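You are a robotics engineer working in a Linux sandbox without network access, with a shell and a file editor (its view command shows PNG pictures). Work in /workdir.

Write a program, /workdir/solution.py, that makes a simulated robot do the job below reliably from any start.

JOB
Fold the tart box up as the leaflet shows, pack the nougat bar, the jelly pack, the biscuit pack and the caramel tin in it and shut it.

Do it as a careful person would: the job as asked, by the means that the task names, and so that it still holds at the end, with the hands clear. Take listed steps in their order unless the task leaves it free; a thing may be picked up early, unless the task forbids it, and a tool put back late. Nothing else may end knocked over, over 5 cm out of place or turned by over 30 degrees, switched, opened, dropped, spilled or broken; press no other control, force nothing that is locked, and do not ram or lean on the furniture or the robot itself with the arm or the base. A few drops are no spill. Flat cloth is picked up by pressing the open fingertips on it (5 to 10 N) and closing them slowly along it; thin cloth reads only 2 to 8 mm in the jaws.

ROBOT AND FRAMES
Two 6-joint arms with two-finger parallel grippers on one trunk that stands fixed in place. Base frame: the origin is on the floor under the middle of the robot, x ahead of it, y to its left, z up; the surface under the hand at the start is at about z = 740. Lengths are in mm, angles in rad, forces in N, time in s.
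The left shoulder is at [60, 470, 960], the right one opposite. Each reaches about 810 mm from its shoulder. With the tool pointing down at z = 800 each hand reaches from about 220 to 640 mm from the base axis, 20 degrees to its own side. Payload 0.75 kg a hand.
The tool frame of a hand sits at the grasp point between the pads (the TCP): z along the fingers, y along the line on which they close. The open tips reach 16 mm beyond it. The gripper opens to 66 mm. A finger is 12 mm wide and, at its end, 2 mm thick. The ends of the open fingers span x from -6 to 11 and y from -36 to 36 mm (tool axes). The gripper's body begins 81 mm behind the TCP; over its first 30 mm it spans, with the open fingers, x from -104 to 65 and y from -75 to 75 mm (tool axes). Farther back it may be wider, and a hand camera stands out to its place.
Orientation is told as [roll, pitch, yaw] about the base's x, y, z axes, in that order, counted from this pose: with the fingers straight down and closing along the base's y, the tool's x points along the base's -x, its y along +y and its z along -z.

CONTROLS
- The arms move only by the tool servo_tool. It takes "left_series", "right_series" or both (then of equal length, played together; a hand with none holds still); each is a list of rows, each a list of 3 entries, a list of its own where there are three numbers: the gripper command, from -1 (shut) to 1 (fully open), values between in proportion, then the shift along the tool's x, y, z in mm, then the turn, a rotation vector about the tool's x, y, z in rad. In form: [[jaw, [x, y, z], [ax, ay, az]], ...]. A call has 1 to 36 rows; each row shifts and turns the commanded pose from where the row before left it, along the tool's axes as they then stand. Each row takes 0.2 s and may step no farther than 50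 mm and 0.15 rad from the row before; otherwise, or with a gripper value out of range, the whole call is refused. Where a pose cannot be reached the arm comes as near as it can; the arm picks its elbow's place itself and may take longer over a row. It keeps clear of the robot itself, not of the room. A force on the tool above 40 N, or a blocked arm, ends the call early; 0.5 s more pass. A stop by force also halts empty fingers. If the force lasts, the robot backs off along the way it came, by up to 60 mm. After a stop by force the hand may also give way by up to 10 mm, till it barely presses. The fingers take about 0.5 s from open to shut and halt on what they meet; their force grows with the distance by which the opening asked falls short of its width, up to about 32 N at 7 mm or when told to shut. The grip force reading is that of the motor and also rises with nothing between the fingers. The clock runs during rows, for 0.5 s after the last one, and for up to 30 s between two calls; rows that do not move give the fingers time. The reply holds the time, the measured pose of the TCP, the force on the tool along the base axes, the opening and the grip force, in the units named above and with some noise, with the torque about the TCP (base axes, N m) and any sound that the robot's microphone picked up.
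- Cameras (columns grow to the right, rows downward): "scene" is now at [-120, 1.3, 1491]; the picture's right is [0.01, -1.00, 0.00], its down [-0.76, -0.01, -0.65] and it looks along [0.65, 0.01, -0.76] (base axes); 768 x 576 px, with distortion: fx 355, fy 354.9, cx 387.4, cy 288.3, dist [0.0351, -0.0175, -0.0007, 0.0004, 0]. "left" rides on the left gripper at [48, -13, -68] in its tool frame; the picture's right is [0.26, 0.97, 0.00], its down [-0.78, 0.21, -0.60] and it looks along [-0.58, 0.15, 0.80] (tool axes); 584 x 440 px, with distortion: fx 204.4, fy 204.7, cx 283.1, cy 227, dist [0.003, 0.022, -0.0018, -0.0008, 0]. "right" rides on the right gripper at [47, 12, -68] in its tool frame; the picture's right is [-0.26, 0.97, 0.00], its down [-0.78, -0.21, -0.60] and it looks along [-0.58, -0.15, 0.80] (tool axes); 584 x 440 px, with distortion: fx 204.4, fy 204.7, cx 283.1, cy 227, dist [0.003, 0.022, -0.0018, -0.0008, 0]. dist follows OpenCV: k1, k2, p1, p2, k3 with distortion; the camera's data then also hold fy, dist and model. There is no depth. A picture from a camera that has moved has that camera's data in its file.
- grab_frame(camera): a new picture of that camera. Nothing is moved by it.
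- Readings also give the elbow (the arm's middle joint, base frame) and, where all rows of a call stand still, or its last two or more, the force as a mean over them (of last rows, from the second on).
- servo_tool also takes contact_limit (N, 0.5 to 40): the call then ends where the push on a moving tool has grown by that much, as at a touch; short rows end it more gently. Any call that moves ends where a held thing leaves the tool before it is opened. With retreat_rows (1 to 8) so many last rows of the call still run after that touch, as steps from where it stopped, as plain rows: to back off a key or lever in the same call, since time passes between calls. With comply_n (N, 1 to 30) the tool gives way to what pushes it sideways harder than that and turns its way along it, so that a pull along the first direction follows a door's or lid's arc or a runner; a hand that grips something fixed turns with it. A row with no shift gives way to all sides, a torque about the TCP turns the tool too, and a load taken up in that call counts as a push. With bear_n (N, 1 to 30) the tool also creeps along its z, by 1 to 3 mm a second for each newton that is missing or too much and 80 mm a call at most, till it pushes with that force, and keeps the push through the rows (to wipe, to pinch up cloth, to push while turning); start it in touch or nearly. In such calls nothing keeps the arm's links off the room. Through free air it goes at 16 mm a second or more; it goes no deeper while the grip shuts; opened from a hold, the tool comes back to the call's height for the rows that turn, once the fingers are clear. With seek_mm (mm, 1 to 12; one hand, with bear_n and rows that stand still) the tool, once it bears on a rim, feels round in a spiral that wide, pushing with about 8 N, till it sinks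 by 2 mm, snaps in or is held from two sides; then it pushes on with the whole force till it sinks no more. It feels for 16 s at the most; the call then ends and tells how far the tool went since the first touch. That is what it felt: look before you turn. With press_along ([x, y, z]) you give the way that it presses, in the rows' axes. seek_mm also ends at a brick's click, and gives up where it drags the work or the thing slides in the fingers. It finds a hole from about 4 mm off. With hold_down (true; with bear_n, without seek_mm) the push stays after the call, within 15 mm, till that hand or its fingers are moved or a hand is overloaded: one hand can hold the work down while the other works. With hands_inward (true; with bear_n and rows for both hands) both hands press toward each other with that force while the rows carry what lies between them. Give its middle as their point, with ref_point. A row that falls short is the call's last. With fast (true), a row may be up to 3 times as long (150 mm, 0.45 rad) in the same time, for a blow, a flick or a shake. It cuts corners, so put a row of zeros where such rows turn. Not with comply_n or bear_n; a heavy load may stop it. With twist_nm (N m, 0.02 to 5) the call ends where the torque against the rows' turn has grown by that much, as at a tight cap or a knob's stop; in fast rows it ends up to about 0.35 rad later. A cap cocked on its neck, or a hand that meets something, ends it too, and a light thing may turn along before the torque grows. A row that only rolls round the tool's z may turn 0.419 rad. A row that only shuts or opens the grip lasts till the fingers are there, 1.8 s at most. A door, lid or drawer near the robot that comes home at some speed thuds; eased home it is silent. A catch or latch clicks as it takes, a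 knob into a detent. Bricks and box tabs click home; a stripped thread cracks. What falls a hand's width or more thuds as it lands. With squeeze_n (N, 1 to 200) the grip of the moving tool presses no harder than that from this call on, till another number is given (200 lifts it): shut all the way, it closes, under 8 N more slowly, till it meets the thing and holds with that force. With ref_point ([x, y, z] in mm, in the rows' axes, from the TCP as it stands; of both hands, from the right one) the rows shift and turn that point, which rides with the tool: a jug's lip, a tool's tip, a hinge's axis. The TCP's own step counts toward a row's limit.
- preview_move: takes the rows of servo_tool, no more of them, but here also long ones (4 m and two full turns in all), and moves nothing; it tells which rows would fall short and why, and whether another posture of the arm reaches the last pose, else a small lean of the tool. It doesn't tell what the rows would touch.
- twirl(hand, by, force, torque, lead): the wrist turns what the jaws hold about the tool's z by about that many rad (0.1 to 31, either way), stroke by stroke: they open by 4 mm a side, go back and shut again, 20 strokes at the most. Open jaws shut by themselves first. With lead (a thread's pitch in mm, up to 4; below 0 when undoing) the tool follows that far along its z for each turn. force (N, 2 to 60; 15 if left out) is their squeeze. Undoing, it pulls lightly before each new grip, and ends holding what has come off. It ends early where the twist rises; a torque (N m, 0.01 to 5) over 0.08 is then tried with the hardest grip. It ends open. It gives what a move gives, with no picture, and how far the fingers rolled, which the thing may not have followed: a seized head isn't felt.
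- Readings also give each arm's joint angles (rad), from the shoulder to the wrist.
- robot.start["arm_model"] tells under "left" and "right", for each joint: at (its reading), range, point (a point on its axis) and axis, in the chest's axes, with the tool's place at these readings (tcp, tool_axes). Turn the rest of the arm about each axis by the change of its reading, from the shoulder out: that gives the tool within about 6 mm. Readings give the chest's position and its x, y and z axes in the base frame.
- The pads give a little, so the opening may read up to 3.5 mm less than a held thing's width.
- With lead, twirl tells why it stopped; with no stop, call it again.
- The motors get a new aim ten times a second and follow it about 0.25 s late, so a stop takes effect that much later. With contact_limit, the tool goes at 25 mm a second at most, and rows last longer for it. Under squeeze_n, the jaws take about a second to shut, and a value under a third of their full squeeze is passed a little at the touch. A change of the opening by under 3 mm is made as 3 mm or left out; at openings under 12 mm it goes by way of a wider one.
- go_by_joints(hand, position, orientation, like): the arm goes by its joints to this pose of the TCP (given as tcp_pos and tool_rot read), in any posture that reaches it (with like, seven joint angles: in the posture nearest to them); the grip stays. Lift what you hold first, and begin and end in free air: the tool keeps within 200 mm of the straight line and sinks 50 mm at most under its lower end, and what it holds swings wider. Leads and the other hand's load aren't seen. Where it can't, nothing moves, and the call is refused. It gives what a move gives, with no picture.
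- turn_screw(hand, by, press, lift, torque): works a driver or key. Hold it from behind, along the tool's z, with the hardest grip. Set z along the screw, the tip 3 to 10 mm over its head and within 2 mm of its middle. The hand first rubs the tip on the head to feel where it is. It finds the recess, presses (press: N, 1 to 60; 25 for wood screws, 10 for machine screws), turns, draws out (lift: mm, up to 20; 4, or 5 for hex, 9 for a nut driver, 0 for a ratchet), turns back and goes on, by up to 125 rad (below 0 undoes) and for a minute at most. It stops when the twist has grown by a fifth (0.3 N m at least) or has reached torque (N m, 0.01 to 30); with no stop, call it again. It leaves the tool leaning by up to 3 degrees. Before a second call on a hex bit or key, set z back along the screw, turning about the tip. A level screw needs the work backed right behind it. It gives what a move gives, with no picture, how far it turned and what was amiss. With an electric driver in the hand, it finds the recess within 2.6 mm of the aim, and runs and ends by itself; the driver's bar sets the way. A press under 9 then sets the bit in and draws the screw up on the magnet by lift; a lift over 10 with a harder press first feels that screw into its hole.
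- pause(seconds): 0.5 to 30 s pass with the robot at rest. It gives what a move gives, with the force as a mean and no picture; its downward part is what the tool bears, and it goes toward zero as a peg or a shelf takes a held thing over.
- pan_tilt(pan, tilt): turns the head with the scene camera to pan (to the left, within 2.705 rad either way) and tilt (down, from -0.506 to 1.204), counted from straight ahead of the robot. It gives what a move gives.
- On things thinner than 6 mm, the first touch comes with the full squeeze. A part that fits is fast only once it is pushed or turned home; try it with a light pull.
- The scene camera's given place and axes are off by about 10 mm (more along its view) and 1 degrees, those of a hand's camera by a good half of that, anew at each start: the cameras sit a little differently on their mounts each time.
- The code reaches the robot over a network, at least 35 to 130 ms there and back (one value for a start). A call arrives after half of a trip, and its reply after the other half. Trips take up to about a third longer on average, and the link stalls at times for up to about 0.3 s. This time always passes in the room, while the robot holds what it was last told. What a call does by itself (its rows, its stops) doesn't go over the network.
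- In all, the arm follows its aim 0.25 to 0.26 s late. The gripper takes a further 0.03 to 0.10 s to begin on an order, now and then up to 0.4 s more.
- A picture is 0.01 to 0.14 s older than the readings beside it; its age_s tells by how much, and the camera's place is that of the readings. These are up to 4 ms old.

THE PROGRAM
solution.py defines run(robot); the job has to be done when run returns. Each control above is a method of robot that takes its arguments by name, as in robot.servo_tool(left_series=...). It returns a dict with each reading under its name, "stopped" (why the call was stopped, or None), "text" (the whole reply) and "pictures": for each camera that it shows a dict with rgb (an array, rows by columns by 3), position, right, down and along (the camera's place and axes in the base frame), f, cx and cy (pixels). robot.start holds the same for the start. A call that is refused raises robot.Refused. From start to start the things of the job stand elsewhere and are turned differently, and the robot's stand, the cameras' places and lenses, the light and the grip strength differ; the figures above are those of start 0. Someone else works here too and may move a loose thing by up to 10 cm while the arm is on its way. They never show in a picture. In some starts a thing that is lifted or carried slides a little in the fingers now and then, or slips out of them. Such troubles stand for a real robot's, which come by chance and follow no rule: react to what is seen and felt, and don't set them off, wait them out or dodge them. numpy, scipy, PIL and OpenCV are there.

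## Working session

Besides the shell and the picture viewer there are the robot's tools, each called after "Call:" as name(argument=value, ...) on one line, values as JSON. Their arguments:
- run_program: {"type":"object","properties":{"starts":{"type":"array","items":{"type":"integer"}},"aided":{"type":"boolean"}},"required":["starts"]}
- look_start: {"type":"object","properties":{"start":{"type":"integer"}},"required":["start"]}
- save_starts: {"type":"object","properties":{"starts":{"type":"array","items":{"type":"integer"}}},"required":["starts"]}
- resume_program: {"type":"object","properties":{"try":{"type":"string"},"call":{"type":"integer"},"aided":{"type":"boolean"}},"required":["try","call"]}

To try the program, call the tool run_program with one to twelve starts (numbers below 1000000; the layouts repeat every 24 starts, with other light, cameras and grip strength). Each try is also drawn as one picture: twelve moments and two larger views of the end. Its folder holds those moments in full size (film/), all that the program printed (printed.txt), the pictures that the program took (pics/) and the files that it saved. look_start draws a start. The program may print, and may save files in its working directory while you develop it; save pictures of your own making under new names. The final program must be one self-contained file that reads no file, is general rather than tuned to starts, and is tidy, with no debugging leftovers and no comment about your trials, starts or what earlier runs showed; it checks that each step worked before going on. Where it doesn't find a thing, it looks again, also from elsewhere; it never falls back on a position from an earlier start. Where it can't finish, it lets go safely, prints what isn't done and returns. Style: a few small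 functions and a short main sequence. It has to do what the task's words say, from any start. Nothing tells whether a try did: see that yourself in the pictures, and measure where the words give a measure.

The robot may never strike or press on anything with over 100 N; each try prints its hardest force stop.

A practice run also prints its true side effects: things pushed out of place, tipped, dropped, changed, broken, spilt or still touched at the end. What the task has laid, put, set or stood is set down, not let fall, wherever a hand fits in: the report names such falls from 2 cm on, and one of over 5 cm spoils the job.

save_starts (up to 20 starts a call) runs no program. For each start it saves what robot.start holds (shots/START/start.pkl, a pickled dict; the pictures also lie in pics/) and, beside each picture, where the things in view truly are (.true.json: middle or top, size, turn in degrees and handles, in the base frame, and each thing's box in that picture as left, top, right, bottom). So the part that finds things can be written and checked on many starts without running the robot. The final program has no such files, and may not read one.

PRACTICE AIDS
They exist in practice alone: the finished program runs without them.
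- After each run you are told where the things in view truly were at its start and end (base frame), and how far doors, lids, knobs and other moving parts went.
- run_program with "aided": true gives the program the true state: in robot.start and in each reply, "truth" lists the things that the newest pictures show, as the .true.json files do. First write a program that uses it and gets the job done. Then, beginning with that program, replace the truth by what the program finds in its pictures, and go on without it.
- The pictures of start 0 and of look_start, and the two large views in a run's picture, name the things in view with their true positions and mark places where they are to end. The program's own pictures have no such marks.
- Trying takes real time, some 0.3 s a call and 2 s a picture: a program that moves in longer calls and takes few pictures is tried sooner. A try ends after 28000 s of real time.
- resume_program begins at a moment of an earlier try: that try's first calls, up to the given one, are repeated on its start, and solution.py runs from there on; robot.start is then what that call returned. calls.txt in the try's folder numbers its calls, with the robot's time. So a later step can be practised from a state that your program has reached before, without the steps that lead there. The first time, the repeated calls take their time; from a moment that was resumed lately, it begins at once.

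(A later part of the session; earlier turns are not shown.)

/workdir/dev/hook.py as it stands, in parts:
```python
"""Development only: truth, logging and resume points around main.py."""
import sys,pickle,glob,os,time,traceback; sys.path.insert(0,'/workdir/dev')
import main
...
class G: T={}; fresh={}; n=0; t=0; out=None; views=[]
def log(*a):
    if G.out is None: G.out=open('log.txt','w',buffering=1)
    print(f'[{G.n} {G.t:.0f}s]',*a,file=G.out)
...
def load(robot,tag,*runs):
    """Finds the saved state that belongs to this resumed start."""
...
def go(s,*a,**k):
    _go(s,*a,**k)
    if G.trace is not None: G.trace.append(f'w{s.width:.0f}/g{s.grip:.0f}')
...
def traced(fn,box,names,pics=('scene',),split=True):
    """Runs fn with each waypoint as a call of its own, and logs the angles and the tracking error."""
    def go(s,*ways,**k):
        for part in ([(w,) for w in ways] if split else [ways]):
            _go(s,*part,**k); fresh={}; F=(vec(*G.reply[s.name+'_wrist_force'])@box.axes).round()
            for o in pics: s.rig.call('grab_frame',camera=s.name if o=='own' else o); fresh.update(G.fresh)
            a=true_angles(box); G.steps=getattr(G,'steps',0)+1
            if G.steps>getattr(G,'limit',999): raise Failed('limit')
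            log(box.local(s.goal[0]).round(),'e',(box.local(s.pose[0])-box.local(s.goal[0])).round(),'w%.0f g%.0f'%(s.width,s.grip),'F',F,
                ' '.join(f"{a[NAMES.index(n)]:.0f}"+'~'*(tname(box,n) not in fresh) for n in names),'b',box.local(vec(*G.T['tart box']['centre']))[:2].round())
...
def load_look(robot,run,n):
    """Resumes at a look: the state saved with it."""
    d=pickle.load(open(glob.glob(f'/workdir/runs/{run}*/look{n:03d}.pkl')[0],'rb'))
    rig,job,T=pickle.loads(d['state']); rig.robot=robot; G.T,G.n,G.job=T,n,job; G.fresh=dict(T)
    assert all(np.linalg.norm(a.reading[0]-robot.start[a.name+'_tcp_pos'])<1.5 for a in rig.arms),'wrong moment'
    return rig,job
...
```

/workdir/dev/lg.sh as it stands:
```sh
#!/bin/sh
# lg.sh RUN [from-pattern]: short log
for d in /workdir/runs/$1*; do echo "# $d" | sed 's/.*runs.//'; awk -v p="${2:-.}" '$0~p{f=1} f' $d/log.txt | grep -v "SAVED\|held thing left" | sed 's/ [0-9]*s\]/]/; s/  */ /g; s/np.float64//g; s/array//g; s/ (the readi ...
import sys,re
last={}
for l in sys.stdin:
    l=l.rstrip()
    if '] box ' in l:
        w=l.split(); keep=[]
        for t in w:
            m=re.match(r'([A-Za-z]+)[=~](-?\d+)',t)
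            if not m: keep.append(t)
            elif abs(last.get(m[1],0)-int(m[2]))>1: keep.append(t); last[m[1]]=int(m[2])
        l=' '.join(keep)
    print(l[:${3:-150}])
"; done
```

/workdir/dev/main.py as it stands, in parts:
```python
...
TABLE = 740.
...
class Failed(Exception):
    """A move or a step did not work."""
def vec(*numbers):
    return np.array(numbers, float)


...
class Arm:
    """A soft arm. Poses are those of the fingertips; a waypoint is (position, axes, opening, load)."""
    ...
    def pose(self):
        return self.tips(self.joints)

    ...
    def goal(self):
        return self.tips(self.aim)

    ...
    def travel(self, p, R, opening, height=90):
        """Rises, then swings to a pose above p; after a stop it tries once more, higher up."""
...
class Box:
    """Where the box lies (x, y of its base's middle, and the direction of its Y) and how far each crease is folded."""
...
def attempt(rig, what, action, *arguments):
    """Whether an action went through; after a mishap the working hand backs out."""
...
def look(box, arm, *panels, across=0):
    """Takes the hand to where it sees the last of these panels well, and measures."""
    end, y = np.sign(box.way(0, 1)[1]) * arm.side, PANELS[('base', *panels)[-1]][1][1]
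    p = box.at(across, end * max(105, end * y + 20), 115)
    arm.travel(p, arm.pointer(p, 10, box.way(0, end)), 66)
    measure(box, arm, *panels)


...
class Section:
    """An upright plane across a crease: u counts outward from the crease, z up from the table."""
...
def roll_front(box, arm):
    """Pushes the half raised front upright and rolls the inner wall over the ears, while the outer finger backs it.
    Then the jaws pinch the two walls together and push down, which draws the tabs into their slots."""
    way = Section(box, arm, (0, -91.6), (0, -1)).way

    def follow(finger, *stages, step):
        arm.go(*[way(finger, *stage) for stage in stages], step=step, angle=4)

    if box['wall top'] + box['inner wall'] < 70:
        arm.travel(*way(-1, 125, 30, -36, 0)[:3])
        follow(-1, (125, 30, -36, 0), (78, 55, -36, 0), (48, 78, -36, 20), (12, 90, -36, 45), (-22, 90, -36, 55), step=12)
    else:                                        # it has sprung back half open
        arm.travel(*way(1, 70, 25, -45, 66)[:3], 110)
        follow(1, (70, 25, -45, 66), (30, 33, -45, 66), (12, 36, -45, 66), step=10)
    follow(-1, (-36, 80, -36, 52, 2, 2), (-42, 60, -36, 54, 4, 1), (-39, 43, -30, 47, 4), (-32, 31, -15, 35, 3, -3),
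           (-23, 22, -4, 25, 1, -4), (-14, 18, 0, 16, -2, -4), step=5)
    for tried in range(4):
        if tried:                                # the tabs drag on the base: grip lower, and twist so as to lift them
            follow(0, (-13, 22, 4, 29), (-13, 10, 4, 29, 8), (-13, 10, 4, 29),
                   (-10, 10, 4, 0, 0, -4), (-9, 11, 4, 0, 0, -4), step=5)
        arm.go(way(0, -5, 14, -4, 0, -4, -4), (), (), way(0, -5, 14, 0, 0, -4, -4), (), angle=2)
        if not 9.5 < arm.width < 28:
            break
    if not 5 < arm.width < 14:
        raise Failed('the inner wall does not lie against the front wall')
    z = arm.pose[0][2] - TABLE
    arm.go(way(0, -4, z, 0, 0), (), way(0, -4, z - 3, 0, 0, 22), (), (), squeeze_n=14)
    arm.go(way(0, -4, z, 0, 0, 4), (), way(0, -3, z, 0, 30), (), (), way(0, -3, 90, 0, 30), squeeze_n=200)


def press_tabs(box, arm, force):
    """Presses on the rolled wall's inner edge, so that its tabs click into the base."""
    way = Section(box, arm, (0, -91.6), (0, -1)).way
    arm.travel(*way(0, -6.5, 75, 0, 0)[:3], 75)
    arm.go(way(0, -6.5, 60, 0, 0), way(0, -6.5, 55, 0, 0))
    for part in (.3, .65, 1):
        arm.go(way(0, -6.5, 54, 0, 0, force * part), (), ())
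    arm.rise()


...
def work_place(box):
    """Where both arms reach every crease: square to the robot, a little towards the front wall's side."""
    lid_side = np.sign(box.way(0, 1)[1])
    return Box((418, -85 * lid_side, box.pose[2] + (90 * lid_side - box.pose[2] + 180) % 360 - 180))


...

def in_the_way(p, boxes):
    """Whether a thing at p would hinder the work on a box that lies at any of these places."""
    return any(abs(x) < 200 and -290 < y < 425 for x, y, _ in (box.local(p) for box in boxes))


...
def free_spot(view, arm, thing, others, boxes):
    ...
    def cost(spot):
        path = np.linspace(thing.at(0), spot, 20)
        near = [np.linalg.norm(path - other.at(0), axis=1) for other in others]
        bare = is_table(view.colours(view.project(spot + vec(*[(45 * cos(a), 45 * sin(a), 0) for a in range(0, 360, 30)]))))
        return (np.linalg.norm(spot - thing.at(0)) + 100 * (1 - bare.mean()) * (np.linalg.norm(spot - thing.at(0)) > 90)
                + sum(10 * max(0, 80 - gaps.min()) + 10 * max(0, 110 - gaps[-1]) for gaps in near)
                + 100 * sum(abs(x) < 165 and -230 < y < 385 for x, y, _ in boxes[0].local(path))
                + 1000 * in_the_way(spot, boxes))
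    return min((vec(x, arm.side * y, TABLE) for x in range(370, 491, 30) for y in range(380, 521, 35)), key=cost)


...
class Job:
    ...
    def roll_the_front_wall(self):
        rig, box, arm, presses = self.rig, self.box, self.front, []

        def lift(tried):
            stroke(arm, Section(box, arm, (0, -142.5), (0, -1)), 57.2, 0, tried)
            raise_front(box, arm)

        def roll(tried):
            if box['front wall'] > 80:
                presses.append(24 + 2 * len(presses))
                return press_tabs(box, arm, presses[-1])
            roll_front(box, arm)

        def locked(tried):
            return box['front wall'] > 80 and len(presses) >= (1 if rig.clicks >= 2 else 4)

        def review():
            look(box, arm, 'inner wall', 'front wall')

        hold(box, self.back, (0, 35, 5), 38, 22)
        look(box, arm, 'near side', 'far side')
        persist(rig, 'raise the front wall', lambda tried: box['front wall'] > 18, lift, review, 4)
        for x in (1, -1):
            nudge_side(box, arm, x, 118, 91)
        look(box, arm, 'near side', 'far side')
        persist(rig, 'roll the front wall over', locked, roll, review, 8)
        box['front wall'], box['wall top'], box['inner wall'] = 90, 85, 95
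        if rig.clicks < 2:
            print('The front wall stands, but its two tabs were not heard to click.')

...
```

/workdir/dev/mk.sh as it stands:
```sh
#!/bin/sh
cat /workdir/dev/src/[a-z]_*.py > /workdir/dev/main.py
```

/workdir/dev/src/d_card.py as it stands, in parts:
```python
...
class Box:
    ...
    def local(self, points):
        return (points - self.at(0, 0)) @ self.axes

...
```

```bash
cd /workdir; cat runs/142*/log.txt | cut -c1-200; sh dev/lg.sh 141_start112 "roll_the_front" 170 | grep -v "find\|grip\| e [lr]" | head -40; sh dev/lg.sh 141_start103 "find_the" 170 | grep -v "find\|grip\| e [lr]" | head -40
```

```text
[331 698s] [ -0. -92.  74.] e [ 2.  1. -1.] w54 g0 F [-8. -8.  4.] 91 14 23 91 93 b [-9.  2.]
[332 703s]   !! ['stopped in row 16 (left hand): the held thing left the tool; the commanded pose is now the measured one']
[335 704s] [-0. 35.  5.] e [0. 2. 1.] w3 g0 F [-5.  2. 19.] 90 94 35 92 93~ b [-8.  2.]
[338 706s] [ -0. -86.  18.] e [4. 1. 9.] w18 g12 F [-8. -3.  7.] 89 97 62 90 93~ b [-8.  2.]
[341 708s] [ -0. -87.  14.] e [ 4.  1. 13.] w16 g29 F [-12.  -7.  14.] 89 86 78 90 93~ b [-8.  2.]
[344 711s] [ -0. -83.  11.] e [ 3. -6. -0.] w8 g32 F [10. 10. -6.] 90 69 111 90 93~ b [-8.  3.]
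[347 714s] [ -0. -87.  14.] e [ 0. -2. -1.] w8 g32 F [-8. -2.  0.] 90 69 111 90 93~ b [-9.  2.]
[350 717s] [ -0. -88.  10.] e [ 1. -1. -0.] w8 g14 F [ 2.  1. 21.] 90 80 100 90 93~ b [-9.  2.]
[353 720s] [ -0. -89.  90.] e [-1. -1.  1.] w30 g0 F [-1. -2. -4.] 90 80 99 90 93~ b [-9.  2.]
[356 726s]   e left [-0.  0.  1.]
[358 726s] see 417 86 269   fw88 iw85(99)
[358 726s] 0
141_start112
[295] == roll_the_front_wall
[300] see 417 86 269
[302] pin -22.0 [ 2. 4. 22.] [-0. -1. 0.]
[305] see 417 87 269 ns78 fs80
[311] stroke 0 p0 w58/g8 w53/g8 w52/g6
[318] see 417 86 269 fw34 iw10
[327] see 417 86 268 ns90 fs93
[344] see 417 86 269 fw88 iw85(109)
[353] see 417 86 269 fw88 iw85(108)
[362] see 417 86 269 fw88 iw85(107)
[371] see 417 86 269 fw88 iw85(107)
[380] see 417 86 269 fw88 iw85(106)
[380] PRINT The front wall stands, but its two tabs were not heard to click.
[380] == fold_the_wings_and_the_flap_up
[385] see 417 86 269 wt85(70) iw95(106)
[387] pin -22.0 [ 4. -4. 21.] [ 1. -1. 0.]
[390] see 418 86 268 wt85(70) iw95(106)
[396] stroke 0 p0 w64/g6 w56/g8 w52/g6
[400] see 417 86 269 wt85(70) iw95(106) nW25
[406] stroke 25 p0 w56/g8 w50/g6 w30/g2
[410] see 415 90 269 E -2 4 0.5 iw95(64) nW55
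[417] press near wing 154 5 4/-59,21 7/-59,20
[420] see 416 100 269 E -2 13 0.7 iw95(64) nW90
[426] stroke 0 p0 w58/g8 w55/g8 w51/g5
[430] see 418 87 268 fw90(51) iw95(64) fW22
[436] stroke 22 p0 w54/g4 w45/g5 w38/g6
[440] see 418 86 267 fw89(51) iw95(64) fW43(40)
[447] stroke 43 p0 w54/g3 w30/g0 w7/g11 w2/g31
[451] see 418 88 268 fw89(51) iw95(63) fW75
[458] press far wing 154 5 4/60,21 6/58,17
[461] see 418 88 268 iw95(63) fW95
[467] stroke 0 p0 w57/g7 w53/g8 w50/g7
[471] see 417 88 268 fw89(51) iw95(63) f23
[477] stroke 23 p0 w58/g6 w46/g6 w34/g4
[481] see 417 88 268 fw89(51) iw95(63) f50
[488] stroke 50 p0 w44/g0 w16/g2 w4/g10 w2/g32
[492] see 417 88 269 fw89(51) iw95(63) f75
[492] == pack_the_things
[510] see 416 89 269 fw89(51) wt85(52) iw95(63)
141_start103
[30] fit True 1370 0.35 off [1.1 4.4 0.2] [ 1. 0. -0. -4. 0. -1. -4. 6. 9.] [-0. -0. 0. 3. -1. -6. 10. -3. -3.]
[30] == lay_out_the_work
[35] slide jelly pack [620.5 331. 72. ] [490. 520.]
[48] slide nougat bar [511. 356. 120.] [490. 380.]
[61] slide biscuit pack [ 571. -490.5 100. ] [ 490. -520.]
[74] slide biscuit pack [ 491. -518.5 96. ] [ 490. -520.]
[87] slide biscuit pack [ 489.5 -518.5 96. ] [ 490. -520.]
[100] blank [448.4 -64.4 253.8]
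[104] !! ['stopped in row 7 (right hand): the force on the tool passed its limit at 40 N
[104] PRINT While trying to lay the blank square: stopped in row 7 (right hand): the force on the tool passed its limit at 40 N
[117] blank [435.1 50.1 265.8]
[125] blank [423.4 82.6 270.4]
[167] fit True 1902 0.30 off [3.5 2.8 0.2] [ 1. 1. -1. -4. 0. -1. -5. 6. 9.] [-1. -0. -0. 3. -1. -6. 9. -3. -3.]
[167] == fold_the_sides_up
[170] see 426 79 270
[172] pin -25.0 [ 2. 2. 26.] [1. 2. 0.]
[175] see 427 82 270
[181] stroke 0 p0 w62/g9 w60/g8 w57/g7
[185] see 427 80 270 ns25(~21)
[191] stroke 25 p0 w60/g8 w55/g8 w46/g4
[195] see 427 80 270 ns40(~36)
[202] stroke 40 p0 w52/g0 w30/g0 w10/g8 w2/g32
[206] see 429 80 270 ns75
[212] stroke 0 p3 w58/g6 w56/g9 w46/g0
[216] see 428 81 270 fs11(15)
[222] stroke 11 p2 w55/g6 w52/g7 w45/g5
[226] see 423 81 271 fs31
[233] stroke 31 p0 w53/g4 w37/g4 w14/g0 w2/g32
[237] see 424 80 271 fs71
[242] see 422 79 271
[244] pin -21.0 [ 2. 4. 25.] [0. 1. 0.]
[247] see 425 81 271 ns72 fs72
[255] press near side 150 6 7/-59,25 9/-59,24
[258] see 423 78 271 ns35(88) nfe-29(-17) nbe14(-17)
[267] press near side 154 7 8/-57,23 9/-57,23
[270] see 423 78 271 ns34(90) nfe-44(-25) nbe6(-25)
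[278] press near side 158 6 8/-57,21 10/-56,20
[281] see 423 78 271 ns37(94) nfe-49(-36) nbe16(-36)
[281] PRINT While trying to fold_the_sides_up: 3 tries to crease the near side were not enough.
```

```bash
cd /workdir; cat dev/src/c_see.py dev/src/f_things.py; ls shots | head -30; python3 - <<'E'
import json,glob
f=sorted(glob.glob('/workdir/shots/0/pics/*scene.true.json'))[0]
d=json.load(open(f))
d=d if isinstance(d,list) else d.get('things',d)
for t in d: print({k:t[k] for k in t if k in('name','centre','size')})
E
```

```text
# ---------------------------------------------------------------- seeing

class View:
    """A picture with the camera that took it."""

    def __init__(self, picture, owner):
        self.owner, self.joints = owner, owner.joints
        self.given = vec(*picture['position']), np.column_stack([picture[k] for k in ('right', 'down', 'along')])
        self.position, self.axes = self.given
        self.focal, self.centre = vec(picture['f'], picture['fy']), vec(picture['cx'], picture['cy'])
        self.rgb = cv2.GaussianBlur(self.undistorted(picture['rgb'], picture['dist']), (0, 0), .6)

    def undistorted(self, rgb, distortion):
        lens = np.vstack([np.c_[np.diag(self.focal), self.centre], UP])
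        return cv2.undistort(rgb.astype(np.float32), lens, vec(*distortion))

    def placed(self):
        self.position, self.axes = self.owner.camera(self)
        return self

    def copy_with(self, rgb):
        other = copy.copy(self)
        other.rgb = rgb
        return other

    def project(self, points):
        local = (points - self.position) @ self.axes
        return local[..., :2] / np.maximum(local[..., 2:], 1) * self.focal + self.centre

    def beyond(self, x):
        """Which pixels look past a line across the table, this far ahead of the robot."""
        normal = np.cross(vec(x, 0, TABLE) - self.position, (0, 1, 0)) @ self.axes
        return (np.dstack(np.indices(self.rgb.shape[:2])[::-1]) - self.centre) / self.focal @ normal[:2] + normal[2] > 0

    def colours(self, pixels=None):
        """Red, green and blue, everywhere or at these pixels; black outside the picture."""
        planes, gains = np.moveaxis(self.rgb, -1, 0), self.owner.gains
        red, green, blue = (gain * (plane if pixels is None else sample(plane, pixels))
                            for plane, gain in zip(planes, gains))
        clipped = np.clip((red / gains[0] - 235) / 15, 0, 1)
        return np.array([red + clipped * np.maximum(1.14 * green - red, 0), green, blue])

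    def edges(self, pixels, normals, reach, strength):
        """Searches along each normal for the sharpest edge; strength rates it from the colours before and after."""
        steps = np.arange(-reach - 3, reach + 3.1, .5)
        colours = self.colours(pixels[:, None] + steps[:, None] * normals[:, None])
        score = strength(colours[..., :-12], colours[..., 4:-8], colours[..., 8:-4], colours[..., 12:])
        best = np.clip(score.argmax(1), 1, score.shape[1] - 2)
        low, peak, high = (score[np.arange(len(best)), best + k] for k in (-1, 0, 1))
        shift = steps[best + 6] + np.clip(.25 * (low - high) / np.minimum(low - 2 * peak + high, -1e-6), -.25, .25)
        return (peak > 12) & (np.minimum(low, high) > 0), pixels + shift[:, None] * normals


def sample(plane, pixels):
    return map_coordinates(plane, np.moveaxis(pixels, -1, 0)[::-1], order=1)


def warmth(colours):
    """How much red outweighs green and blue."""
    return (colours[0] - .7 * colours[1] - .3 * colours[2]) / (colours.sum(0) + 40)


def is_card(colours):
    return (warmth(colours) > -.01) & (colours[0] - colours[2] > .045 * (colours.sum(0) + 40))


def is_table(colours):
    return (warmth(colours) < -.045) & (colours[0] < colours[2])


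def balance(views):
    """Takes a camera's colour cast out, so that the table has its true teal."""
    colours = np.hstack([view.colours(view.project(ground((330, 600), (-600, 600), 8, 0).reshape(-1, 3))) for view in views])
    colours = colours[:, colours.sum(0) > 150]
    table = np.median(colours[:, warmth(colours) < np.percentile(warmth(colours), 35)], 1)
    views[0].owner.gains *= vec(.275, .365, .36) * table.sum() / table


def card_to_table(inside, before, after, outside):
    return (before[0] - before[2] - after[0] + after[2]) * is_card(inside) * is_table(outside)


def dark_to_bright(inside, before, after, outside):
    return (after - before).mean(0) * (inside.mean(0) < 90)


def ground(x_range, y_range, cell, height):
    """A grid of points above the table."""
    return np.stack(np.broadcast_arrays(np.arange(*x_range, cell)[:, None], np.arange(*y_range, cell), TABLE + height), -1)


def near_edge(view):
    """How far ahead of the robot the table's top begins, from the head's picture."""
    grid = ground((180, 400), (-600, 600), 5, 0)
    teal = np.clip(-warmth(view.colours(view.project(grid))), 0, .1).mean(1)
    return grid[(teal[4:] - teal[:-4]).argmax() + 4, 0, 0]


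def match_shape(grid, seen, polygons, headings, rim, sectors, smear=(0, 0)):
    """Where a shape stands out most from every sector of the rim around it: (score, (x, y, heading of its Y)).
    The sides of a thick thing widen its shape by the smear either way."""
    cell = grid[1, 0, 0] - grid[0, 0, 0]
    half = int((np.linalg.norm(np.vstack(polygons), axis=1).max() + np.hypot(*smear) + rim) / cell) + 1
    rows, columns = np.mgrid[-half:half + 1, -half:half + 1]
    sector = (np.arctan2(rows, columns) / np.pi * sectors / 2 + .5) % sectors // 1
    disc = cv2.getStructuringElement(cv2.MORPH_ELLIPSE, (2 * int(rim / cell) + 1,) * 2)
    seen, best = seen.astype(np.float32), (-np.inf, None)
    for heading in headings:
        shape, turn = np.zeros(rows.shape, np.float32), vec((sin(heading), -cos(heading)), (cos(heading), sin(heading)))
        for corners in polygons:
            cells = np.vstack([corners @ turn + smear, corners @ turn - smear])[:, ::-1] / cell + half
            cv2.fillConvexPoly(shape, cv2.convexHull(np.round(cells * 16).astype(np.int32)), 1, shift=4)
        around = cv2.dilate(shape, disc) - shape
        means = [cv2.matchTemplate(seen, part / part.sum(), cv2.TM_CCORR)
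                 for part in [shape] + [around * (sector == k) for k in range(sectors)]]
        score = means[0] - np.max(means[1:], 0) / 2 - np.mean(means[1:], 0) / 2
        row, column = np.unravel_index(score.argmax(), score.shape)
        if score.max() > best[0]:
            best = score.max(), vec(*grid[row + half, column + half, :2], heading)
    return best


def normals_of(view, points, tangents, outward):
    """The points' pixels, and the picture's direction across each edge that leads outward."""
    pixels = view.project(points)
    normals = (view.project(points + tangents) - pixels)[:, ::-1] * (1, -1) + 1e-9
    return pixels, unit(normals) * np.sign(((view.project(points + outward) - pixels) * normals).sum(1))[:, None]


def adjust(terms, unknowns, tolerance):
    """Robust least squares, in place. A term is (the arrays it depends on, its misses in pixels);
    an unknown is (array, expected values, their spreads). Returns the misses."""
    for _ in range(2):
        misses = [term() for _, term in terms]
        columns = []
        for array, _, spreads in unknowns:
            for k, spread in enumerate(spreads):
                array[k] += spread * 1e-3
                columns.append(np.concatenate([
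                    (term() - miss) * 1e3 if spread and any(array is used for used in uses) else miss * 0
                    for (uses, term), miss in zip(terms, misses)]))
                array[k] -= spread * 1e-3
        J, miss = np.array(columns), np.concatenate(misses)
        weighted = J / (1 + (miss / tolerance) ** 2) / 9
        off = np.concatenate([(array - expected) / np.maximum(spreads, 1e-9) for array, expected, spreads in unknowns])
        step = np.linalg.solve(weighted @ J.T + np.eye(len(J)), weighted @ miss + off)
        for array, _, spreads in unknowns:
            array -= step[:len(array)] * spreads
            step = step[len(array):]
    return miss


# ---------------------------------------------------------------- the things to pack

class Thing:
    """A thing to pack: its footprint, how its colour is told (0 to 1), and its place in the box."""

    def __init__(self, name, length, width, tint, slot):
        self.name, self.length, self.width, self.tint, self.slot = name, length, width, tint, slot
        self.packed = False
        self.pose = None                         # x, y and the direction of its length
        corners = [(cos(a) * width / 2, sin(a) * width / 2) for a in range(0, 360, 20)]
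        self.corners = vec(*corners if length == width else both_halves((width / 2, -length / 2), (width / 2, length / 2)))

    def at(self, height):
        return vec(*self.pose[:2], TABLE + height)

    def find(self, view, middle=(510, 0), extent=(290, 640)):
        """Looks for it within an extent around a middle, then more closely where it seems to be; tells if it is there."""
        for cell, step in ((4, 15), (1.5, 4)):
            grid = ground(*np.transpose([np.subtract(middle, extent) - 70, np.add(middle, extent) + 70]), cell, 9)
            colours, sight = view.colours(view.project(grid)), vec(*middle, TABLE) - view.position
            tint = np.clip(self.tint(colours), 0, 1)
            usual = np.minimum(cv2.medianBlur(np.uint8(tint * 255), int(60 / cell) * 2 + 1) / 255, .65)
            seen = np.maximum(tint - usual, 0) / (1 - usual)
            headings = range(0, 1 if self.length == self.width else 180, step)
            score, pose = match_shape(grid, seen, [self.corners], headings, 12, 4, sight[:2] / sight[2] * 9)
            middle, extent = pose[:2], (10, 10)
        if score > .2:
            self.pose = pose
        return score > .2


def tinted(rule, dim=40):
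    """Applies a rule to the shares of red, green and blue, which fade where the picture is dim."""
    return lambda colours: rule(*colours / (colours.sum(0) + dim))


def things_to_pack():
    green = tinted(lambda r, g, b: (g - np.maximum(r, b) - .015) / .05)
    pink = tinted(lambda r, g, b: np.minimum(r - g - .015, b - g + .025) / .04)
    blue = tinted(lambda r, g, b: (b - np.maximum(r, g) - .02) / .05)
    orange = tinted(lambda r, g, b: np.minimum(r - b, np.minimum(3 * (g - b), 6 * (r - g))) / .19, 400)
    return [Thing('jelly pack', 65, 45, green, (-41, 39)), Thing('nougat bar', 85, 28, pink, (15, 32)),
            Thing('biscuit pack', 62, 48, blue, (-40, -39)), Thing('caramel tin', 51, 51, orange, (37, -46))]


0
1
10
11
12
13
14
15
16
17
18
19
2
20
21
22
23
24
25
26
3
4
48
5
6
7
8
9
{'name': 'tart box', 'centre': [458.0, 90.0, 741.0], 'size': [173.0, 183.0, 3.0]}
{'name': 'nougat bar', 'centre': [407.0, 524.0, 749.0], 'size': [85.0, 28.0, 18.0]}
{'name': 'tart box inside', 'size': [146.0, 146.0]}
{'name': 'jelly pack', 'centre': [594.0, 523.0, 749.0], 'size': [65.0, 45.0, 18.0]}
{'name': 'biscuit pack', 'centre': [632.0, -351.0, 749.0], 'size': [62.0, 48.0, 18.0]}
{'name': 'caramel tin', 'centre': [473.0, -312.0, 749.0], 'size': [51.0, 51.0, 18.0]}
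{'name': 'tart box left back ear', 'centre': [339.0, 199.0, 741.0]}
{'name': 'tart box left lid wing', 'centre': [341.0, 315.0, 741.0]}
{'name': 'tart box back wall', 'centre': [450.0, 207.0, 741.0]}
{'name': 'tart box lid', 'centre': [443.0, 319.0, 741.0]}
{'name': 'tart box left front ear', 'centre': [354.0, -35.0, 741.0]}
{'name': 'tart box inner wall', 'centre': [470.0, -84.0, 741.0]}
{'name': 'tart box wall top', 'centre': [468.0, -56.0, 741.0]}
{'name': 'tart box front wall', 'centre': [466.0, -27.0, 741.0]}
{'name': 'tart box left side', 'centre': [346.0, 82.0, 741.0]}
{'name': 'tart box lid flap', 'centre': [435.0, 426.0, 741.0]}
```

```bash
cd /workdir; for r in 141_start100 141_start110 141_start98 141_start99 141_start102 141_start113 141_start112; do echo $r; grep -h "slide\|blank \[" runs/$r/log.txt | cut -c1-100; done
```

```text
141_start100
[41 75s] slide jelly pack [500. 400. 152.] [490. 415.]
[54 92s] slide biscuit pack [ 448.  -350.5   40. ] [ 460. -380.]
[67 105s] slide biscuit pack [ 452.  -358.5   44. ] [ 460. -380.]
[80 118s] slide biscuit pack [ 452.  -361.5   44. ] [ 460. -380.]
[93 131s] slide biscuit pack [ 455. -365.   44.] [ 460. -380.]
[106 144s] slide biscuit pack [ 454.5 -364.    44. ] [ 460. -380.]
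[119 157s] slide biscuit pack [ 457.5 -372.    44. ] [ 460. -380.]
[132 170s] slide biscuit pack [ 457.5 -372.    44. ] [ 460. -380.]
[145 184s] slide biscuit pack [ 457.5 -372.    44. ] [ 460. -380.]
[158 196s] slide biscuit pack [ 457.5 -372.    44. ] [ 460. -380.]
[171 210s] slide biscuit pack [ 459.  -374.5   44. ] [ 460. -380.]
[184 223s] slide caramel tin [ 297.5 -336.     0. ] [ 370. -450.]
[201 237s] slide caramel tin [ 297.5 -336.     0. ] [ 370. -450.]
[214 251s] blank [406.6 -27.6 107.4]
[222 275s] blank [429.4 -89.3  93.5]
[230 299s] blank [420.8 -86.3  91.4]
141_start110
[39 67s] slide nougat bar [403.  353.5  84. ] [400. 380.]
[52 82s] slide caramel tin [ 508.5 -397.     0. ] [ 490. -415.]
[65 96s] slide caramel tin [ 486.5 -412.     0. ] [ 490. -415.]
[78 110s] slide caramel tin [ 491. -413.    0.] [ 490. -415.]
[91 124s] slide caramel tin [ 491. -413.    0.] [ 490. -415.]
[104 137s] slide caramel tin [ 495.  -414.5    0. ] [ 490. -415.]
[117 151s] slide caramel tin [ 491. -413.    0.] [ 490. -415.]
[130 164s] slide caramel tin [ 491. -413.    0.] [ 490. -415.]
[143 178s] slide caramel tin [ 491. -413.    0.] [ 490. -415.]
[156 192s] slide caramel tin [ 495.  -414.5    0. ] [ 490. -415.]
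[169 206s] slide caramel tin [ 496.5 -414.5    0. ] [ 490. -415.]
[182 219s] slide caramel tin [ 496.5 -414.5    0. ] [ 490. -415.]
[199 233s] slide caramel tin [ 495.  -414.5    0. ] [ 490. -415.]
[212 248s] slide caramel tin [ 493.5 -414.5    0. ] [ 490. -415.]
[225 262s] slide caramel tin [ 493.5 -414.5    0. ] [ 490. -415.]
[238 276s] blank [487.9  32.2 252.7]
[246 300s] blank [440.9  82.5 265. ]
[254 323s] blank [424.8  84.7 267.9]
[262 346s] blank [421.1  84.2 269. ]
141_start98
[41 75s] slide jelly pack [516. 407. 112.] [490. 450.]
[54 92s] slide nougat bar [345.5 444.   64. ] [370. 485.]
[67 105s] slide biscuit pack [ 441.5 -289.    72. ] [ 430. -380.]
[80 119s] slide caramel tin [ 548.5 -437.     0. ] [ 490. -485.]
[93 133s] blank [451.7 148.  253.3]
[101 158s] blank [418.8  91.6 265.7]
[109 181s] blank [422.1  88.2 266.5]
[117 205s] blank [422.4  86.  266.8]
[125 229s] blank [422.5  83.7 267.1]
141_start99
[41 76s] slide jelly pack [635. 119. 112.] [490. 450.]
[54 97s] slide biscuit pack [ 343. -393.  112.] [ 370. -450.]
[67 109s] slide caramel tin [ 660. -320.    0.] [ 490. -415.]
[80 125s] blank [ 464.2 -100.4  113. ]
[88 148s] blank [415.9 -89.5  98.4]
[96 172s] blank [430.6 -87.4  95.5]
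[104 196s] blank [412.1 -88.2  93.4]
[112 221s] blank [423.6 -86.6  93. ]
141_start102
[39 68s] slide nougat bar [312.5 330.5 100. ] [370. 520.]
[52 86s] slide caramel tin [ 456.5 -342.5    0. ] [ 370. -415.]
[65 99s] blank [484.2 -66.9 106.1]
[73 124s] blank [423.1 -88.5  94. ]
[81 148s] blank [419.6 -86.7  92.3]
141_start113
[41 78s] slide caramel tin [ 551. -481.    0.] [ 490. -520.]
[54 96s] blank [439.4  73.3 241.9]
[62 121s] blank [436.4  84.5 257.4]
[70 144s] blank [424.5  83.8 264. ]
[78 169s] blank [421.2  84.8 266.5]
[86 194s] blank [419.4  84.9 267.3]
141_start112
[41 77s] slide nougat bar [316.5 299.    0. ] [370. 450.]
[54 95s] slide nougat bar [261.  301.5   0. ] [370. 450.]
[67 110s] slide caramel tin [ 512. -364.    0.] [ 490. -380.]
[80 124s] blank [395.6  25.4 243.4]
[88 149s] blank [427.7  92.3 265.7]
[96 174s] blank [415.9  86.  269.1]
```

```bash
cd /workdir; sed -n '/\[171 /,/\[222 /p' runs/141_start100/log.txt | cut -c1-220; grep -n "^18[3-9]\|^19[0-9]\|^20[0-9]" runs/141_start100/calls.txt | cut -c1-160 | head -30; ls runs/141_start100 | head -20; cat runs/141_start100/printed.txt | head
```

```text
[171 210s] slide biscuit pack [ 459.  -374.5   44. ] [ 460. -380.]
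[184 223s] slide caramel tin [ 297.5 -336.     0. ] [ 370. -450.]
[196 237s] PRINT While trying to lay_out_the_work: 12 tries to make room were not enough.
[201 237s] slide caramel tin [ 297.5 -336.     0. ] [ 370. -450.]
[214 251s] blank [406.6 -27.6 107.4]
[222 275s] blank [429.4 -89.3  93.5]
183:183 224.1 s grab_frame
184:184 224.2 s grab_frame
185:185 227.0 s servo_tool
186:186 228.1 s servo_tool
187:187 228.8 s servo_tool
188:188 229.6 s servo_tool
189:189 230.3 s servo_tool
190:190 233.3 s servo_tool
191:191 234.6 s servo_tool
192:192 236.6 s servo_tool
193:193 236.7 s grab_frame
194:194 236.9 s grab_frame
195:195 237.3 s grab_frame
196:196 237.6 s grab_frame
197:197 237.6 s grab_frame
198:198 237.9 s grab_frame
199:199 238.2 s grab_frame
200:200 238.5 s grab_frame
201:201 238.6 s grab_frame
202:202 241.4 s servo_tool
203:203 242.4 s servo_tool
204:204 243.2 s servo_tool
205:205 243.9 s servo_tool
206:206 244.7 s servo_tool
207:207 247.7 s servo_tool
208:208 249.0 s servo_tool
209:209 251.0 s servo_tool
after0.pkl
after1.pkl
after2.pkl
after3.pkl
after4.pkl
after5.pkl
after6.pkl
after7.pkl
calls.txt
film
film.png
log.txt
look273.pkl
look278.pkl
look291.pkl
look301.pkl
look311.pkl
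look322.pkl
look332.pkl
look342.pkl
```

```bash
cd /workdir; cat > /tmp/e1.py <<'E'
import sys; sys.path.insert(0,'/workdir/dev'); from ed import *
sub('h_pack','''def in_the_way(p, boxes):
    """Whether a thing at p would hinder the work on a box that lies at any of these places."""
    return any(abs(x) < 200 and -290 < y < 425 for x, y, _ in (box.local(p) for box in boxes))
''','''def in_the_way(p, boxes, margin=0):
    """Whether a thing at p would hinder the work on a box that lies at any of these places."""
    return any(abs(x) < 200 + margin and -290 - margin < y < 425 + margin for x, y, _ in (box.local(p) for box in boxes))
''')
sub('h_pack','''                + 1000 * in_the_way(spot, boxes))
    return min((vec(x, arm.side * y, TABLE) for x in range(370, 491, 30) for y in range(380, 521, 35)), key=cost)
''','''                + 1000 * in_the_way(spot, boxes) + 100 * in_the_way(spot, boxes, 12) + 200 * in_the_way(spot, boxes, 25))
    return min((vec(x, arm.side * y, TABLE) for x in range(370, 491, 30) for y in range(380, 541, 20)), key=cost)
''')
cut('g_moves','''    for tried in range(4):
        if tried:                                # the tabs drag''','def press_tabs','''    seat_tabs(box, arm)


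def seat_tabs(box, arm):
    """Pinches the two walls of the rolled front together and pushes down, which draws the tabs into their slots."""
    way, returning = Section(box, arm, (0, -91.6), (0, -1)).way, arm.goal[0][2] > TABLE + 60
    if returning:
        arm.travel(*way(0, -14, 75, 4, 44)[:3], 75)
        arm.go(way(0, -14, 60, 4, 44), way(0, -14, 22, 4, 44), step=10)
    for tried in range(4):
        if tried or returning:                   # the tabs drag on the base: grip lower, and twist so as to lift them
            arm.go(*[way(0, *stage) for stage in ((-13, 22, 4, 29), (-13, 10, 4, 29, 8), (-13, 10, 4, 29),
                                                  (-10, 10, 4, 0, 0, -4), (-9, 11, 4, 0, 0, -4))], step=5, angle=4)
        arm.go(way(0, -5, 14, -4, 0, -4, -4), (), (), way(0, -5, 14, 0, 0, -4, -4), (), angle=2)
        if not 9.5 < arm.width < 28:
            break
    if not 5 < arm.width < 14:
        raise Failed('the inner wall does not lie against the front wall')
    z = arm.pose[0][2] - TABLE
    arm.go(way(0, -4, z, 0, 0), (), way(0, -4, z - 3, 0, 0, 22), (), (), squeeze_n=14)
    arm.go(way(0, -4, z, 0, 0, 4), (), way(0, -3, z, 0, 30), (), (), way(0, -3, 90, 0, 30), squeeze_n=200)


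''')
sub('g_moves','''while the outer finger backs it.
    Then the jaws pinch the two walls together and push down, which draws the tabs into their slots."""''','''while the outer finger backs it."""''')
E
python3 /tmp/e1.py; sh dev/mk.sh
cat > solution.py <<'E'
import sys; sys.path.insert(0,'/workdir/dev')
from hook import *
def run(robot):
    rig,job=load_look(robot,'141_start112',353)
    box,front,back=job.box,job.front,job.back
    N=['front wall','wall top','inner wall','near front ear','far front ear']
    for k in range(3):
        attempt(rig,'t',lambda:traced(lambda:seat_tabs(box,front),box,N,pics=('scene','own'),split=False))
        look(box,front,'inner wall','front wall'); log(rig.clicks)
        if rig.clicks>=2: break
        press_tabs(box,front,26)
        look(box,front,'inner wall','front wall'); log(rig.clicks)
        if rig.clicks>=2: break
E
python3 -c "import solution"
```

```text
(no output)
```

Call:
resume_program(try="141_start112", call=353, aided=true)

```text
start 112: the program ran to its end; ended at 786 s after 28 calls; force stops 0; side effects: tart box is still touched; picture: runs/143_start112/film.png
truly, at the start (base frame, mm): tart box middle [389.0, 23.0, 741.0], turned 153.0 degrees; nougat bar middle [311.0, 297.0, 749.0], turned -179.0 degrees; tart box inside top [388.0, 21.0, 743.0], turned 153.0 degrees; jelly pack middle [449.0, 378.0, 749.0], turned 36.0 degrees; biscuit pack middle [497.0, -487.0, 749.0], turned 60.0 degrees; caramel tin middle [501.0, -366.0, 749.0], turned -164.0 degrees; tart box back wall middle [336.0, -82.0, 741.0], turned to -0.0 degrees (shut 90.0, open 0.0); tart box lid middle [285.0, -182.0, 741.0], turned to 0.0 degrees (shut 90.0, open 0.0); tart box left back ear middle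 [436.0, -132.0, 741.0], turned to 0.0 degrees (shut 90.0, open 0.0); tart box left lid wing middle [374.0, -231.0, 741.0], turned to 0.0 degrees (shut 90.0, open 0.0); tart box right front ear middle [342.0, 178.0, 741.0], turned to -0.0 degrees (shut 90.0, open 0.0); tart box right lid wing middle [193.0, -139.0, 741.0], turned to 0.0 degrees (shut 90.0, open 0.0); tart box right back ear middle [236.0, -31.0, 741.0], turned to 0.0 degrees (shut 90.0, open 0.0); tart box right side middle [289.0, 74.0, 741.0], turned to 0.0 degrees (shut 90.0, open 0.0); tart box front wall middle [442.0, 127.0, 741.0], turned to -0.0 degrees (shut 90.0, open 0.0); tart box lid flap middle [236.0, -277.0, 741.0], turned to 0.0 degrees (shut 90.0, open 0.0)
truly, at the end (base frame, mm): tart box middle [406.0, 85.0, 741.0], turned 179.0 degrees; nougat bar middle [364.0, 444.0, 749.0], turned -143.0 degrees; tart box inside top [406.0, 84.0, 743.0], turned 179.0 degrees; jelly pack middle [449.0, 378.0, 749.0], turned 36.0 degrees; biscuit pack middle [497.0, -487.0, 749.0], turned 60.0 degrees; caramel tin middle [475.0, -382.0, 749.0], turned -165.0 degrees; tart box left back ear middle [463.0, -2.0, 766.0], turned to 93.5 degrees (shut 90.0, open 0.0); tart box right back ear middle [347.0, -1.0, 767.0], turned to 91.3 degrees (shut 90.0, open 0.0); tart box back wall middle [405.0, -32.0, 742.0], turned to 0.1 degrees (shut 90.0, open 0.0); tart box wall top middle [408.0, 174.0, 793.0], turned to 79.9 degrees (shut 90.0, open 0.0); tart box left side middle [492.0, 84.0, 767.0], turned to 91.3 degrees (shut 90.0, open 0.0); tart box right side middle [320.0, 86.0, 767.0], turned to 89.6 degrees (shut 90.0, open 0.0); tart box front wall middle [408.0, 177.0, 767.0], turned to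 89.5 degrees (shut 90.0, open 0.0); tart box inner wall middle [408.0, 170.0, 769.0], turned to 99.2 degrees (shut 90.0, open 0.0); tart box right front ear middle [350.0, 174.0, 767.0], turned to 89.6 degrees (shut 90.0, open 0.0); tart box lid middle [403.0, -144.0, 742.0], turned to -0.1 degrees (shut 90.0, open 0.0)
truly, parts that move: tart box back wall turns from 90 (shut) to 0 (open) degrees: -0 at the start, -0 to 1.8 on the way, 0.1 at the end; tart box lid turns from 90 (shut) to 0 (open) degrees: 0 at the start, -0.1 to 0 on the way, -0.1 at the end; tart box left back ear turns from 90 (shut) to 0 (open) degrees: 0 at the start, 0 to 93.6 on the way, 93.5 at the end; tart box left lid wing turns from 90 (shut) to 0 (open) degrees: 0 at the start, 0 to 0 on the way, 0 at the end; tart box right front ear turns from 90 (shut) to 0 (open) degrees: -0 at the start, -0 to 90.8 on the way, 89.6 at the end; tart box right lid wing turns from 90 (shut) to 0 (open) degrees: 0 at the start, 0 to 0 on the way, 0 at the end; tart box right back ear turns from 90 (shut) to 0 (open) degrees: 0 at the start, 0 to 91.3 on the way, 91.3 at the end; tart box right side turns from 90 (shut) to 0 (open) degrees: 0 at the start, 0 to 90.4 on the way, 89.6 at the end
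```

```bash
cd /workdir; cat runs/143*/log.txt | cut -c1-200
```

```text
[357 754s] [ -0. -78.  22.] e [0. 0. 0.] w44 g0 F [1. 0. 4.] 90 70 108 90 90 b [-8.  3.]
[360 756s] [ -0. -83.  11.] e [-1. -6. -7.] w8 g32 F [  7.   9. -11.] 90 69 111 90 90 b [-8.  3.]
[363 759s] [ -0. -87.  14.] e [-3. -3. -4.] w8 g32 F [-10.  -4.  -0.] 90 67 113 90 90 b [-9.  2.]
[366 762s] [ -0. -88.   7.] e [-1. -2. -3.] w8 g14 F [ 2. -0. 19.] 90 75 105 90 90 b [-8.  3.]
[369 765s] [ -0. -89.  90.] e [-2.  3.  1.] w30 g0 F [-2. -0. -5.] 90 76 103 90 90 b [-9.  2.]
[372 769s] see 417 87 269   fw90 iw96(103)
[372 769s] 0
[375 777s]   !! ['heard: click, click']
[381 786s] see 415 88 270   fw90 iw96(99)
[381 786s] 2
```

```bash
cd /workdir; cat > /tmp/e2.py <<'E'
import sys; sys.path.insert(0,'/workdir/dev'); from ed import *
sub('z_main','''            if box['front wall'] > 80:
                presses.append(24 + 2 * len(presses))
                return press_tabs(box, arm, presses[-1])
            roll_front(box, arm)
''','''            if box['front wall'] <= 80:
                return roll_front(box, arm)
            if presses and rig.clicks < 2:
                seat_tabs(box, arm)
            presses.append(min(24 + 2 * len(presses), 30))
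            press_tabs(box, arm, presses[-1])
''')
sub('z_main','''(1 if rig.clicks >= 2 else 4)''','''(1 if rig.clicks >= 2 else 6)''')
sub('z_main','''locked, roll, review, 8)''','''locked, roll, review, 10)''')
E
python3 /tmp/e2.py; sh dev/mk.sh; grep -n "SAVED after0" runs/141_start100/log.txt
cat > solution.py <<'E'
import sys; sys.path.insert(0,'/workdir/dev')
from hook import *
def run(robot):
    rig,job=load(robot,'after0','141_start100')
    G.job=job; box=job.box; place=work_place(box)
    g=Arm.go
    def go(s,*a,**k):
        g(s,*a,**k); log('   goal',s.goal[0].round(),'e',(s.pose[0]-s.goal[0]).round(1),'F',np.round(s.force),'w',s.width)
    Arm.go=go
    attempt(rig,'t',make_room,rig,job.things,[Box(pose) for pose in np.linspace(box.pose, place.pose, 4)])
    for t in job.things: log(t.name,t.pose)
E
python3 -c "import solution"
```

```text
3:[36 75s] SAVED after0
```

Call:
resume_program(try="141_start100", call=36, aided=true)

```text
start 100: the program ran to its end; ended at 143 s after 69 calls; force stops 0; side effects: none; picture: runs/144_start100/film.png
truly, at the start (base frame, mm): tart box middle [409.0, -28.0, 741.0], turned 17.0 degrees; nougat bar middle [403.0, 474.0, 749.0], turned 122.0 degrees; tart box inside top [408.0, -26.0, 743.0], turned 17.0 degrees; jelly pack middle [504.0, 400.0, 749.0], turned -31.0 degrees; biscuit pack middle [449.0, -349.0, 749.0], turned 43.0 degrees; caramel tin middle [296.0, -332.0, 749.0], turned -113.0 degrees; tart box lid middle [341.0, 191.0, 741.0], turned to 0.0 degrees (shut 90.0, open 0.0); tart box right lid wing middle [437.0, 225.0, 741.0], turned to 0.0 degrees (shut 90.0, open 0.0); tart box back wall middle [374.0, 84.0, 741.0], turned to -0.0 degrees (shut 90.0, open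 0.0); tart box right back ear middle [481.0, 117.0, 741.0], turned to 0.0 degrees (shut 90.0, open 0.0); tart box lid flap middle [309.0, 294.0, 741.0], turned to 0.0 degrees (shut 90.0, open 0.0); tart box left lid wing middle [243.0, 165.0, 741.0], turned to 0.0 degrees (shut 90.0, open 0.0); tart box left back ear middle [267.0, 51.0, 741.0], turned to 0.0 degrees (shut 90.0, open 0.0); tart box right side middle [516.0, 6.0, 741.0], turned to 0.0 degrees (shut 90.0, open 0.0); tart box left side middle [301.0, -61.0, 741.0], turned to 0.0 degrees (shut 90.0, open 0.0); tart box left front ear middle [336.0, -173.0, 741.0], turned to -0.0 degrees (shut 90.0, open 0.0)
truly, at the end (base frame, mm): tart box middle [409.0, -28.0, 741.0], turned 17.0 degrees; nougat bar middle [403.0, 474.0, 749.0], turned 122.0 degrees; tart box inside top [408.0, -26.0, 743.0], turned 17.0 degrees; jelly pack middle [492.0, 528.0, 749.0], turned -14.0 degrees; biscuit pack middle [457.0, -384.0, 749.0], turned 39.0 degrees; caramel tin middle [366.0, -443.0, 749.0], turned -132.0 degrees; tart box lid flap middle [309.0, 294.0, 741.0], turned to 0.0 degrees (shut 90.0, open 0.0); tart box right lid wing middle [437.0, 225.0, 741.0], turned to 0.0 degrees (shut 90.0, open 0.0); tart box lid middle [341.0, 191.0, 741.0], turned to 0.0 degrees (shut 90.0, open 0.0); tart box left front ear middle [336.0, -173.0, 741.0], turned to -0.0 degrees (shut 90.0, open 0.0); tart box left lid wing middle [243.0, 165.0, 741.0], turned to 0.0 degrees (shut 90.0, open 0.0); tart box inner wall middle [460.0, -194.0, 741.0], turned to 0.0 degrees (shut 90.0, open 0.0); tart box wall top middle [452.0, -167.0, 741.0], turned to -0.0 degrees (shut 90.0, open 0.0)
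truly, parts that move: tart box lid turns from 90 (shut) to 0 (open) degrees: 0 at the start, 0 to 0 on the way, 0 at the end; tart box right lid wing turns from 90 (shut) to 0 (open) degrees: 0 at the start, 0 to 0 on the way, 0 at the end; tart box back wall turns from 90 (shut) to 0 (open) degrees: -0 at the start, -0 to -0 on the way, -0 at the end; tart box right back ear turns from 90 (shut) to 0 (open) degrees: 0 at the start, 0 to 0 on the way, 0 at the end; tart box lid flap turns from 90 (shut) to 0 (open) degrees: 0 at the start, 0 to 0 on the way, 0 at the end; tart box left lid wing turns from 90 (shut) to 0 (open) degrees: 0 at the start, 0 to 0 on the way, 0 at the end; tart box left back ear turns from 90 (shut) to 0 (open) degrees: 0 at the start, 0 to 0 on the way, 0 at the end; tart box right side turns from 90 (shut) to 0 (open) degrees: 0 at the start, 0 to 0 on the way, 0 at the end
```

```bash
cd /workdir; cat runs/144*/log.txt | cut -c1-150
```

```text
[41 0s] slide jelly pack [500.  400.5 152. ] [490. 540.]
[43 80s]    goal [500. 401. 770.] e [-0.7 -1.5 -0.2] F [2. 0. 2.] w 16.3
[44 81s]    goal [500. 401. 764.] e [-1.1 -1.9 -1.2] F [ 3. -0.  3.] w 16.3
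[45 82s]    goal [500. 401. 761.] e [ 0.7 -3.1 -1.4] F [-8.  1.  1.] w 16.3
[46 82s]    goal [500. 401. 758.] e [ 2.2 -3.1  0.6] F [ 6. -0. 13.] w 16.0
[47 86s]    goal [490. 540. 758.] e [ 1.4 -4.4  3.9] F [-6. -2. -0.] w 16.3
[48 87s]    goal [490. 540. 830.] e [ 0.1 -1.6 -4.8] F [-3. -1. -4.] w 16.3
[54 90s] slide biscuit pack [ 448.  -350.5   40. ] [ 460. -400.]
[56 94s]    goal [ 448. -351.  770.] e [-2.4  3.2 -1. ] F [1. 0. 3.] w 16.0
[57 95s]    goal [ 448. -351.  764.] e [-1.2  3.2 -0.1] F [-7. -2.  3.] w 16.0
[58 96s]    goal [ 448. -351.  761.] e [-0.3  3.5 -0.5] F [-7. -1.  3.] w 16.0
[59 97s]    goal [ 448. -351.  758.] e [-1.5  3.2 -1.1] F [2. 1. 3.] w 16.0
[60 98s]    goal [ 460. -400.  758.] e [-4.3  4.6 -2.9] F [ 6.  1. -4.] w 16.0
[61 100s]    goal [ 460. -400.  830.] e [-0.4  2.2 -1.2] F [ 0. -0. -5.] w 16.0
[67 102s] slide caramel tin [ 297.5 -336.     0. ] [ 370. -460.]
[69 107s]    goal [ 297. -336.  770.] e [-0.6  2.7  0.5] F [2. 1. 4.] w 16.3
[70 108s]    goal [ 297. -336.  764.] e [-0.6  1.9 -0.5] F [1. 1. 4.] w 16.3
[71 109s]    goal [ 297. -336.  761.] e [-0.4  2.1 -0.6] F [ 0. -0.  4.] w 16.3
[72 110s]    goal [ 297. -336.  758.] e [-0.3  2.5 -0.8] F [2. 1. 4.] w 16.3
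[73 112s]    goal [ 370. -460.  758.] e [-0.9  4.5 -4.3] F [-7. -1.  1.] w 16.3
[74 114s]    goal [ 370. -460.  830.] e [ 0.8  2.5 -2.8] F [-1. -0. -5.] w 16.3
[80 116s] slide caramel tin [ 297.5 -336.     0. ] [ 370. -460.]
[82 121s]    goal [ 297. -336.  770.] e [-1.1  2.8 -0.2] F [2. 2. 3.] w 16.0
[83 121s]    goal [ 297. -336.  764.] e [-1.9  2.  -1.3] F [-0. -1.  4.] w 16.0
[84 122s]    goal [ 297. -336.  761.] e [-0.8  1.  -1.3] F [1. 0. 4.] w 16.0
[85 123s]    goal [ 297. -336.  758.] e [-1.   2.3 -0.2] F [0. 0. 4.] w 16.0
[86 126s]    goal [ 370. -460.  758.] e [-1.6  4.3 -3.4] F [-6.  0.  2.] w 16.0
[87 128s]    goal [ 370. -460.  830.] e [-0.8  1.7 -4.1] F [-0.  0. -6.] w 16.0
[93 129s] slide caramel tin [ 315. -365.    0.] [ 370. -460.]
[95 134s]    goal [ 315. -365.  770.] e [-1.3  3.8 -1.2] F [ 1. -1.  4.] w 16.3
[96 134s]    goal [ 315. -365.  764.] e [-1.2  3.3 -1.1] F [2. 1. 4.] w 16.3
[97 135s]    goal [ 315. -365.  761.] e [-1.2  3.3 -1.1] F [2. 1. 3.] w 16.3
[98 136s]    goal [ 315. -365.  758.] e [-1.2  3.  -1.5] F [3. 2. 3.] w 16.3
[99 139s]    goal [ 370. -460.  758.] e [ 0.4  5.  -2.5] F [-5.  1.  5.] w 16.0
[100 140s]    goal [ 370. -460.  830.] e [ 0.   1.6 -3.3] F [-1.  1. -6.] w 16.3
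[105 142s] jelly pack [488. 527. 168.]
[105 142s] nougat bar [397.5 472.5 124. ]
[105 142s] biscuit pack [ 456.5 -385.    36. ]
[105 142s] caramel tin [ 368. -448.    0.]
```

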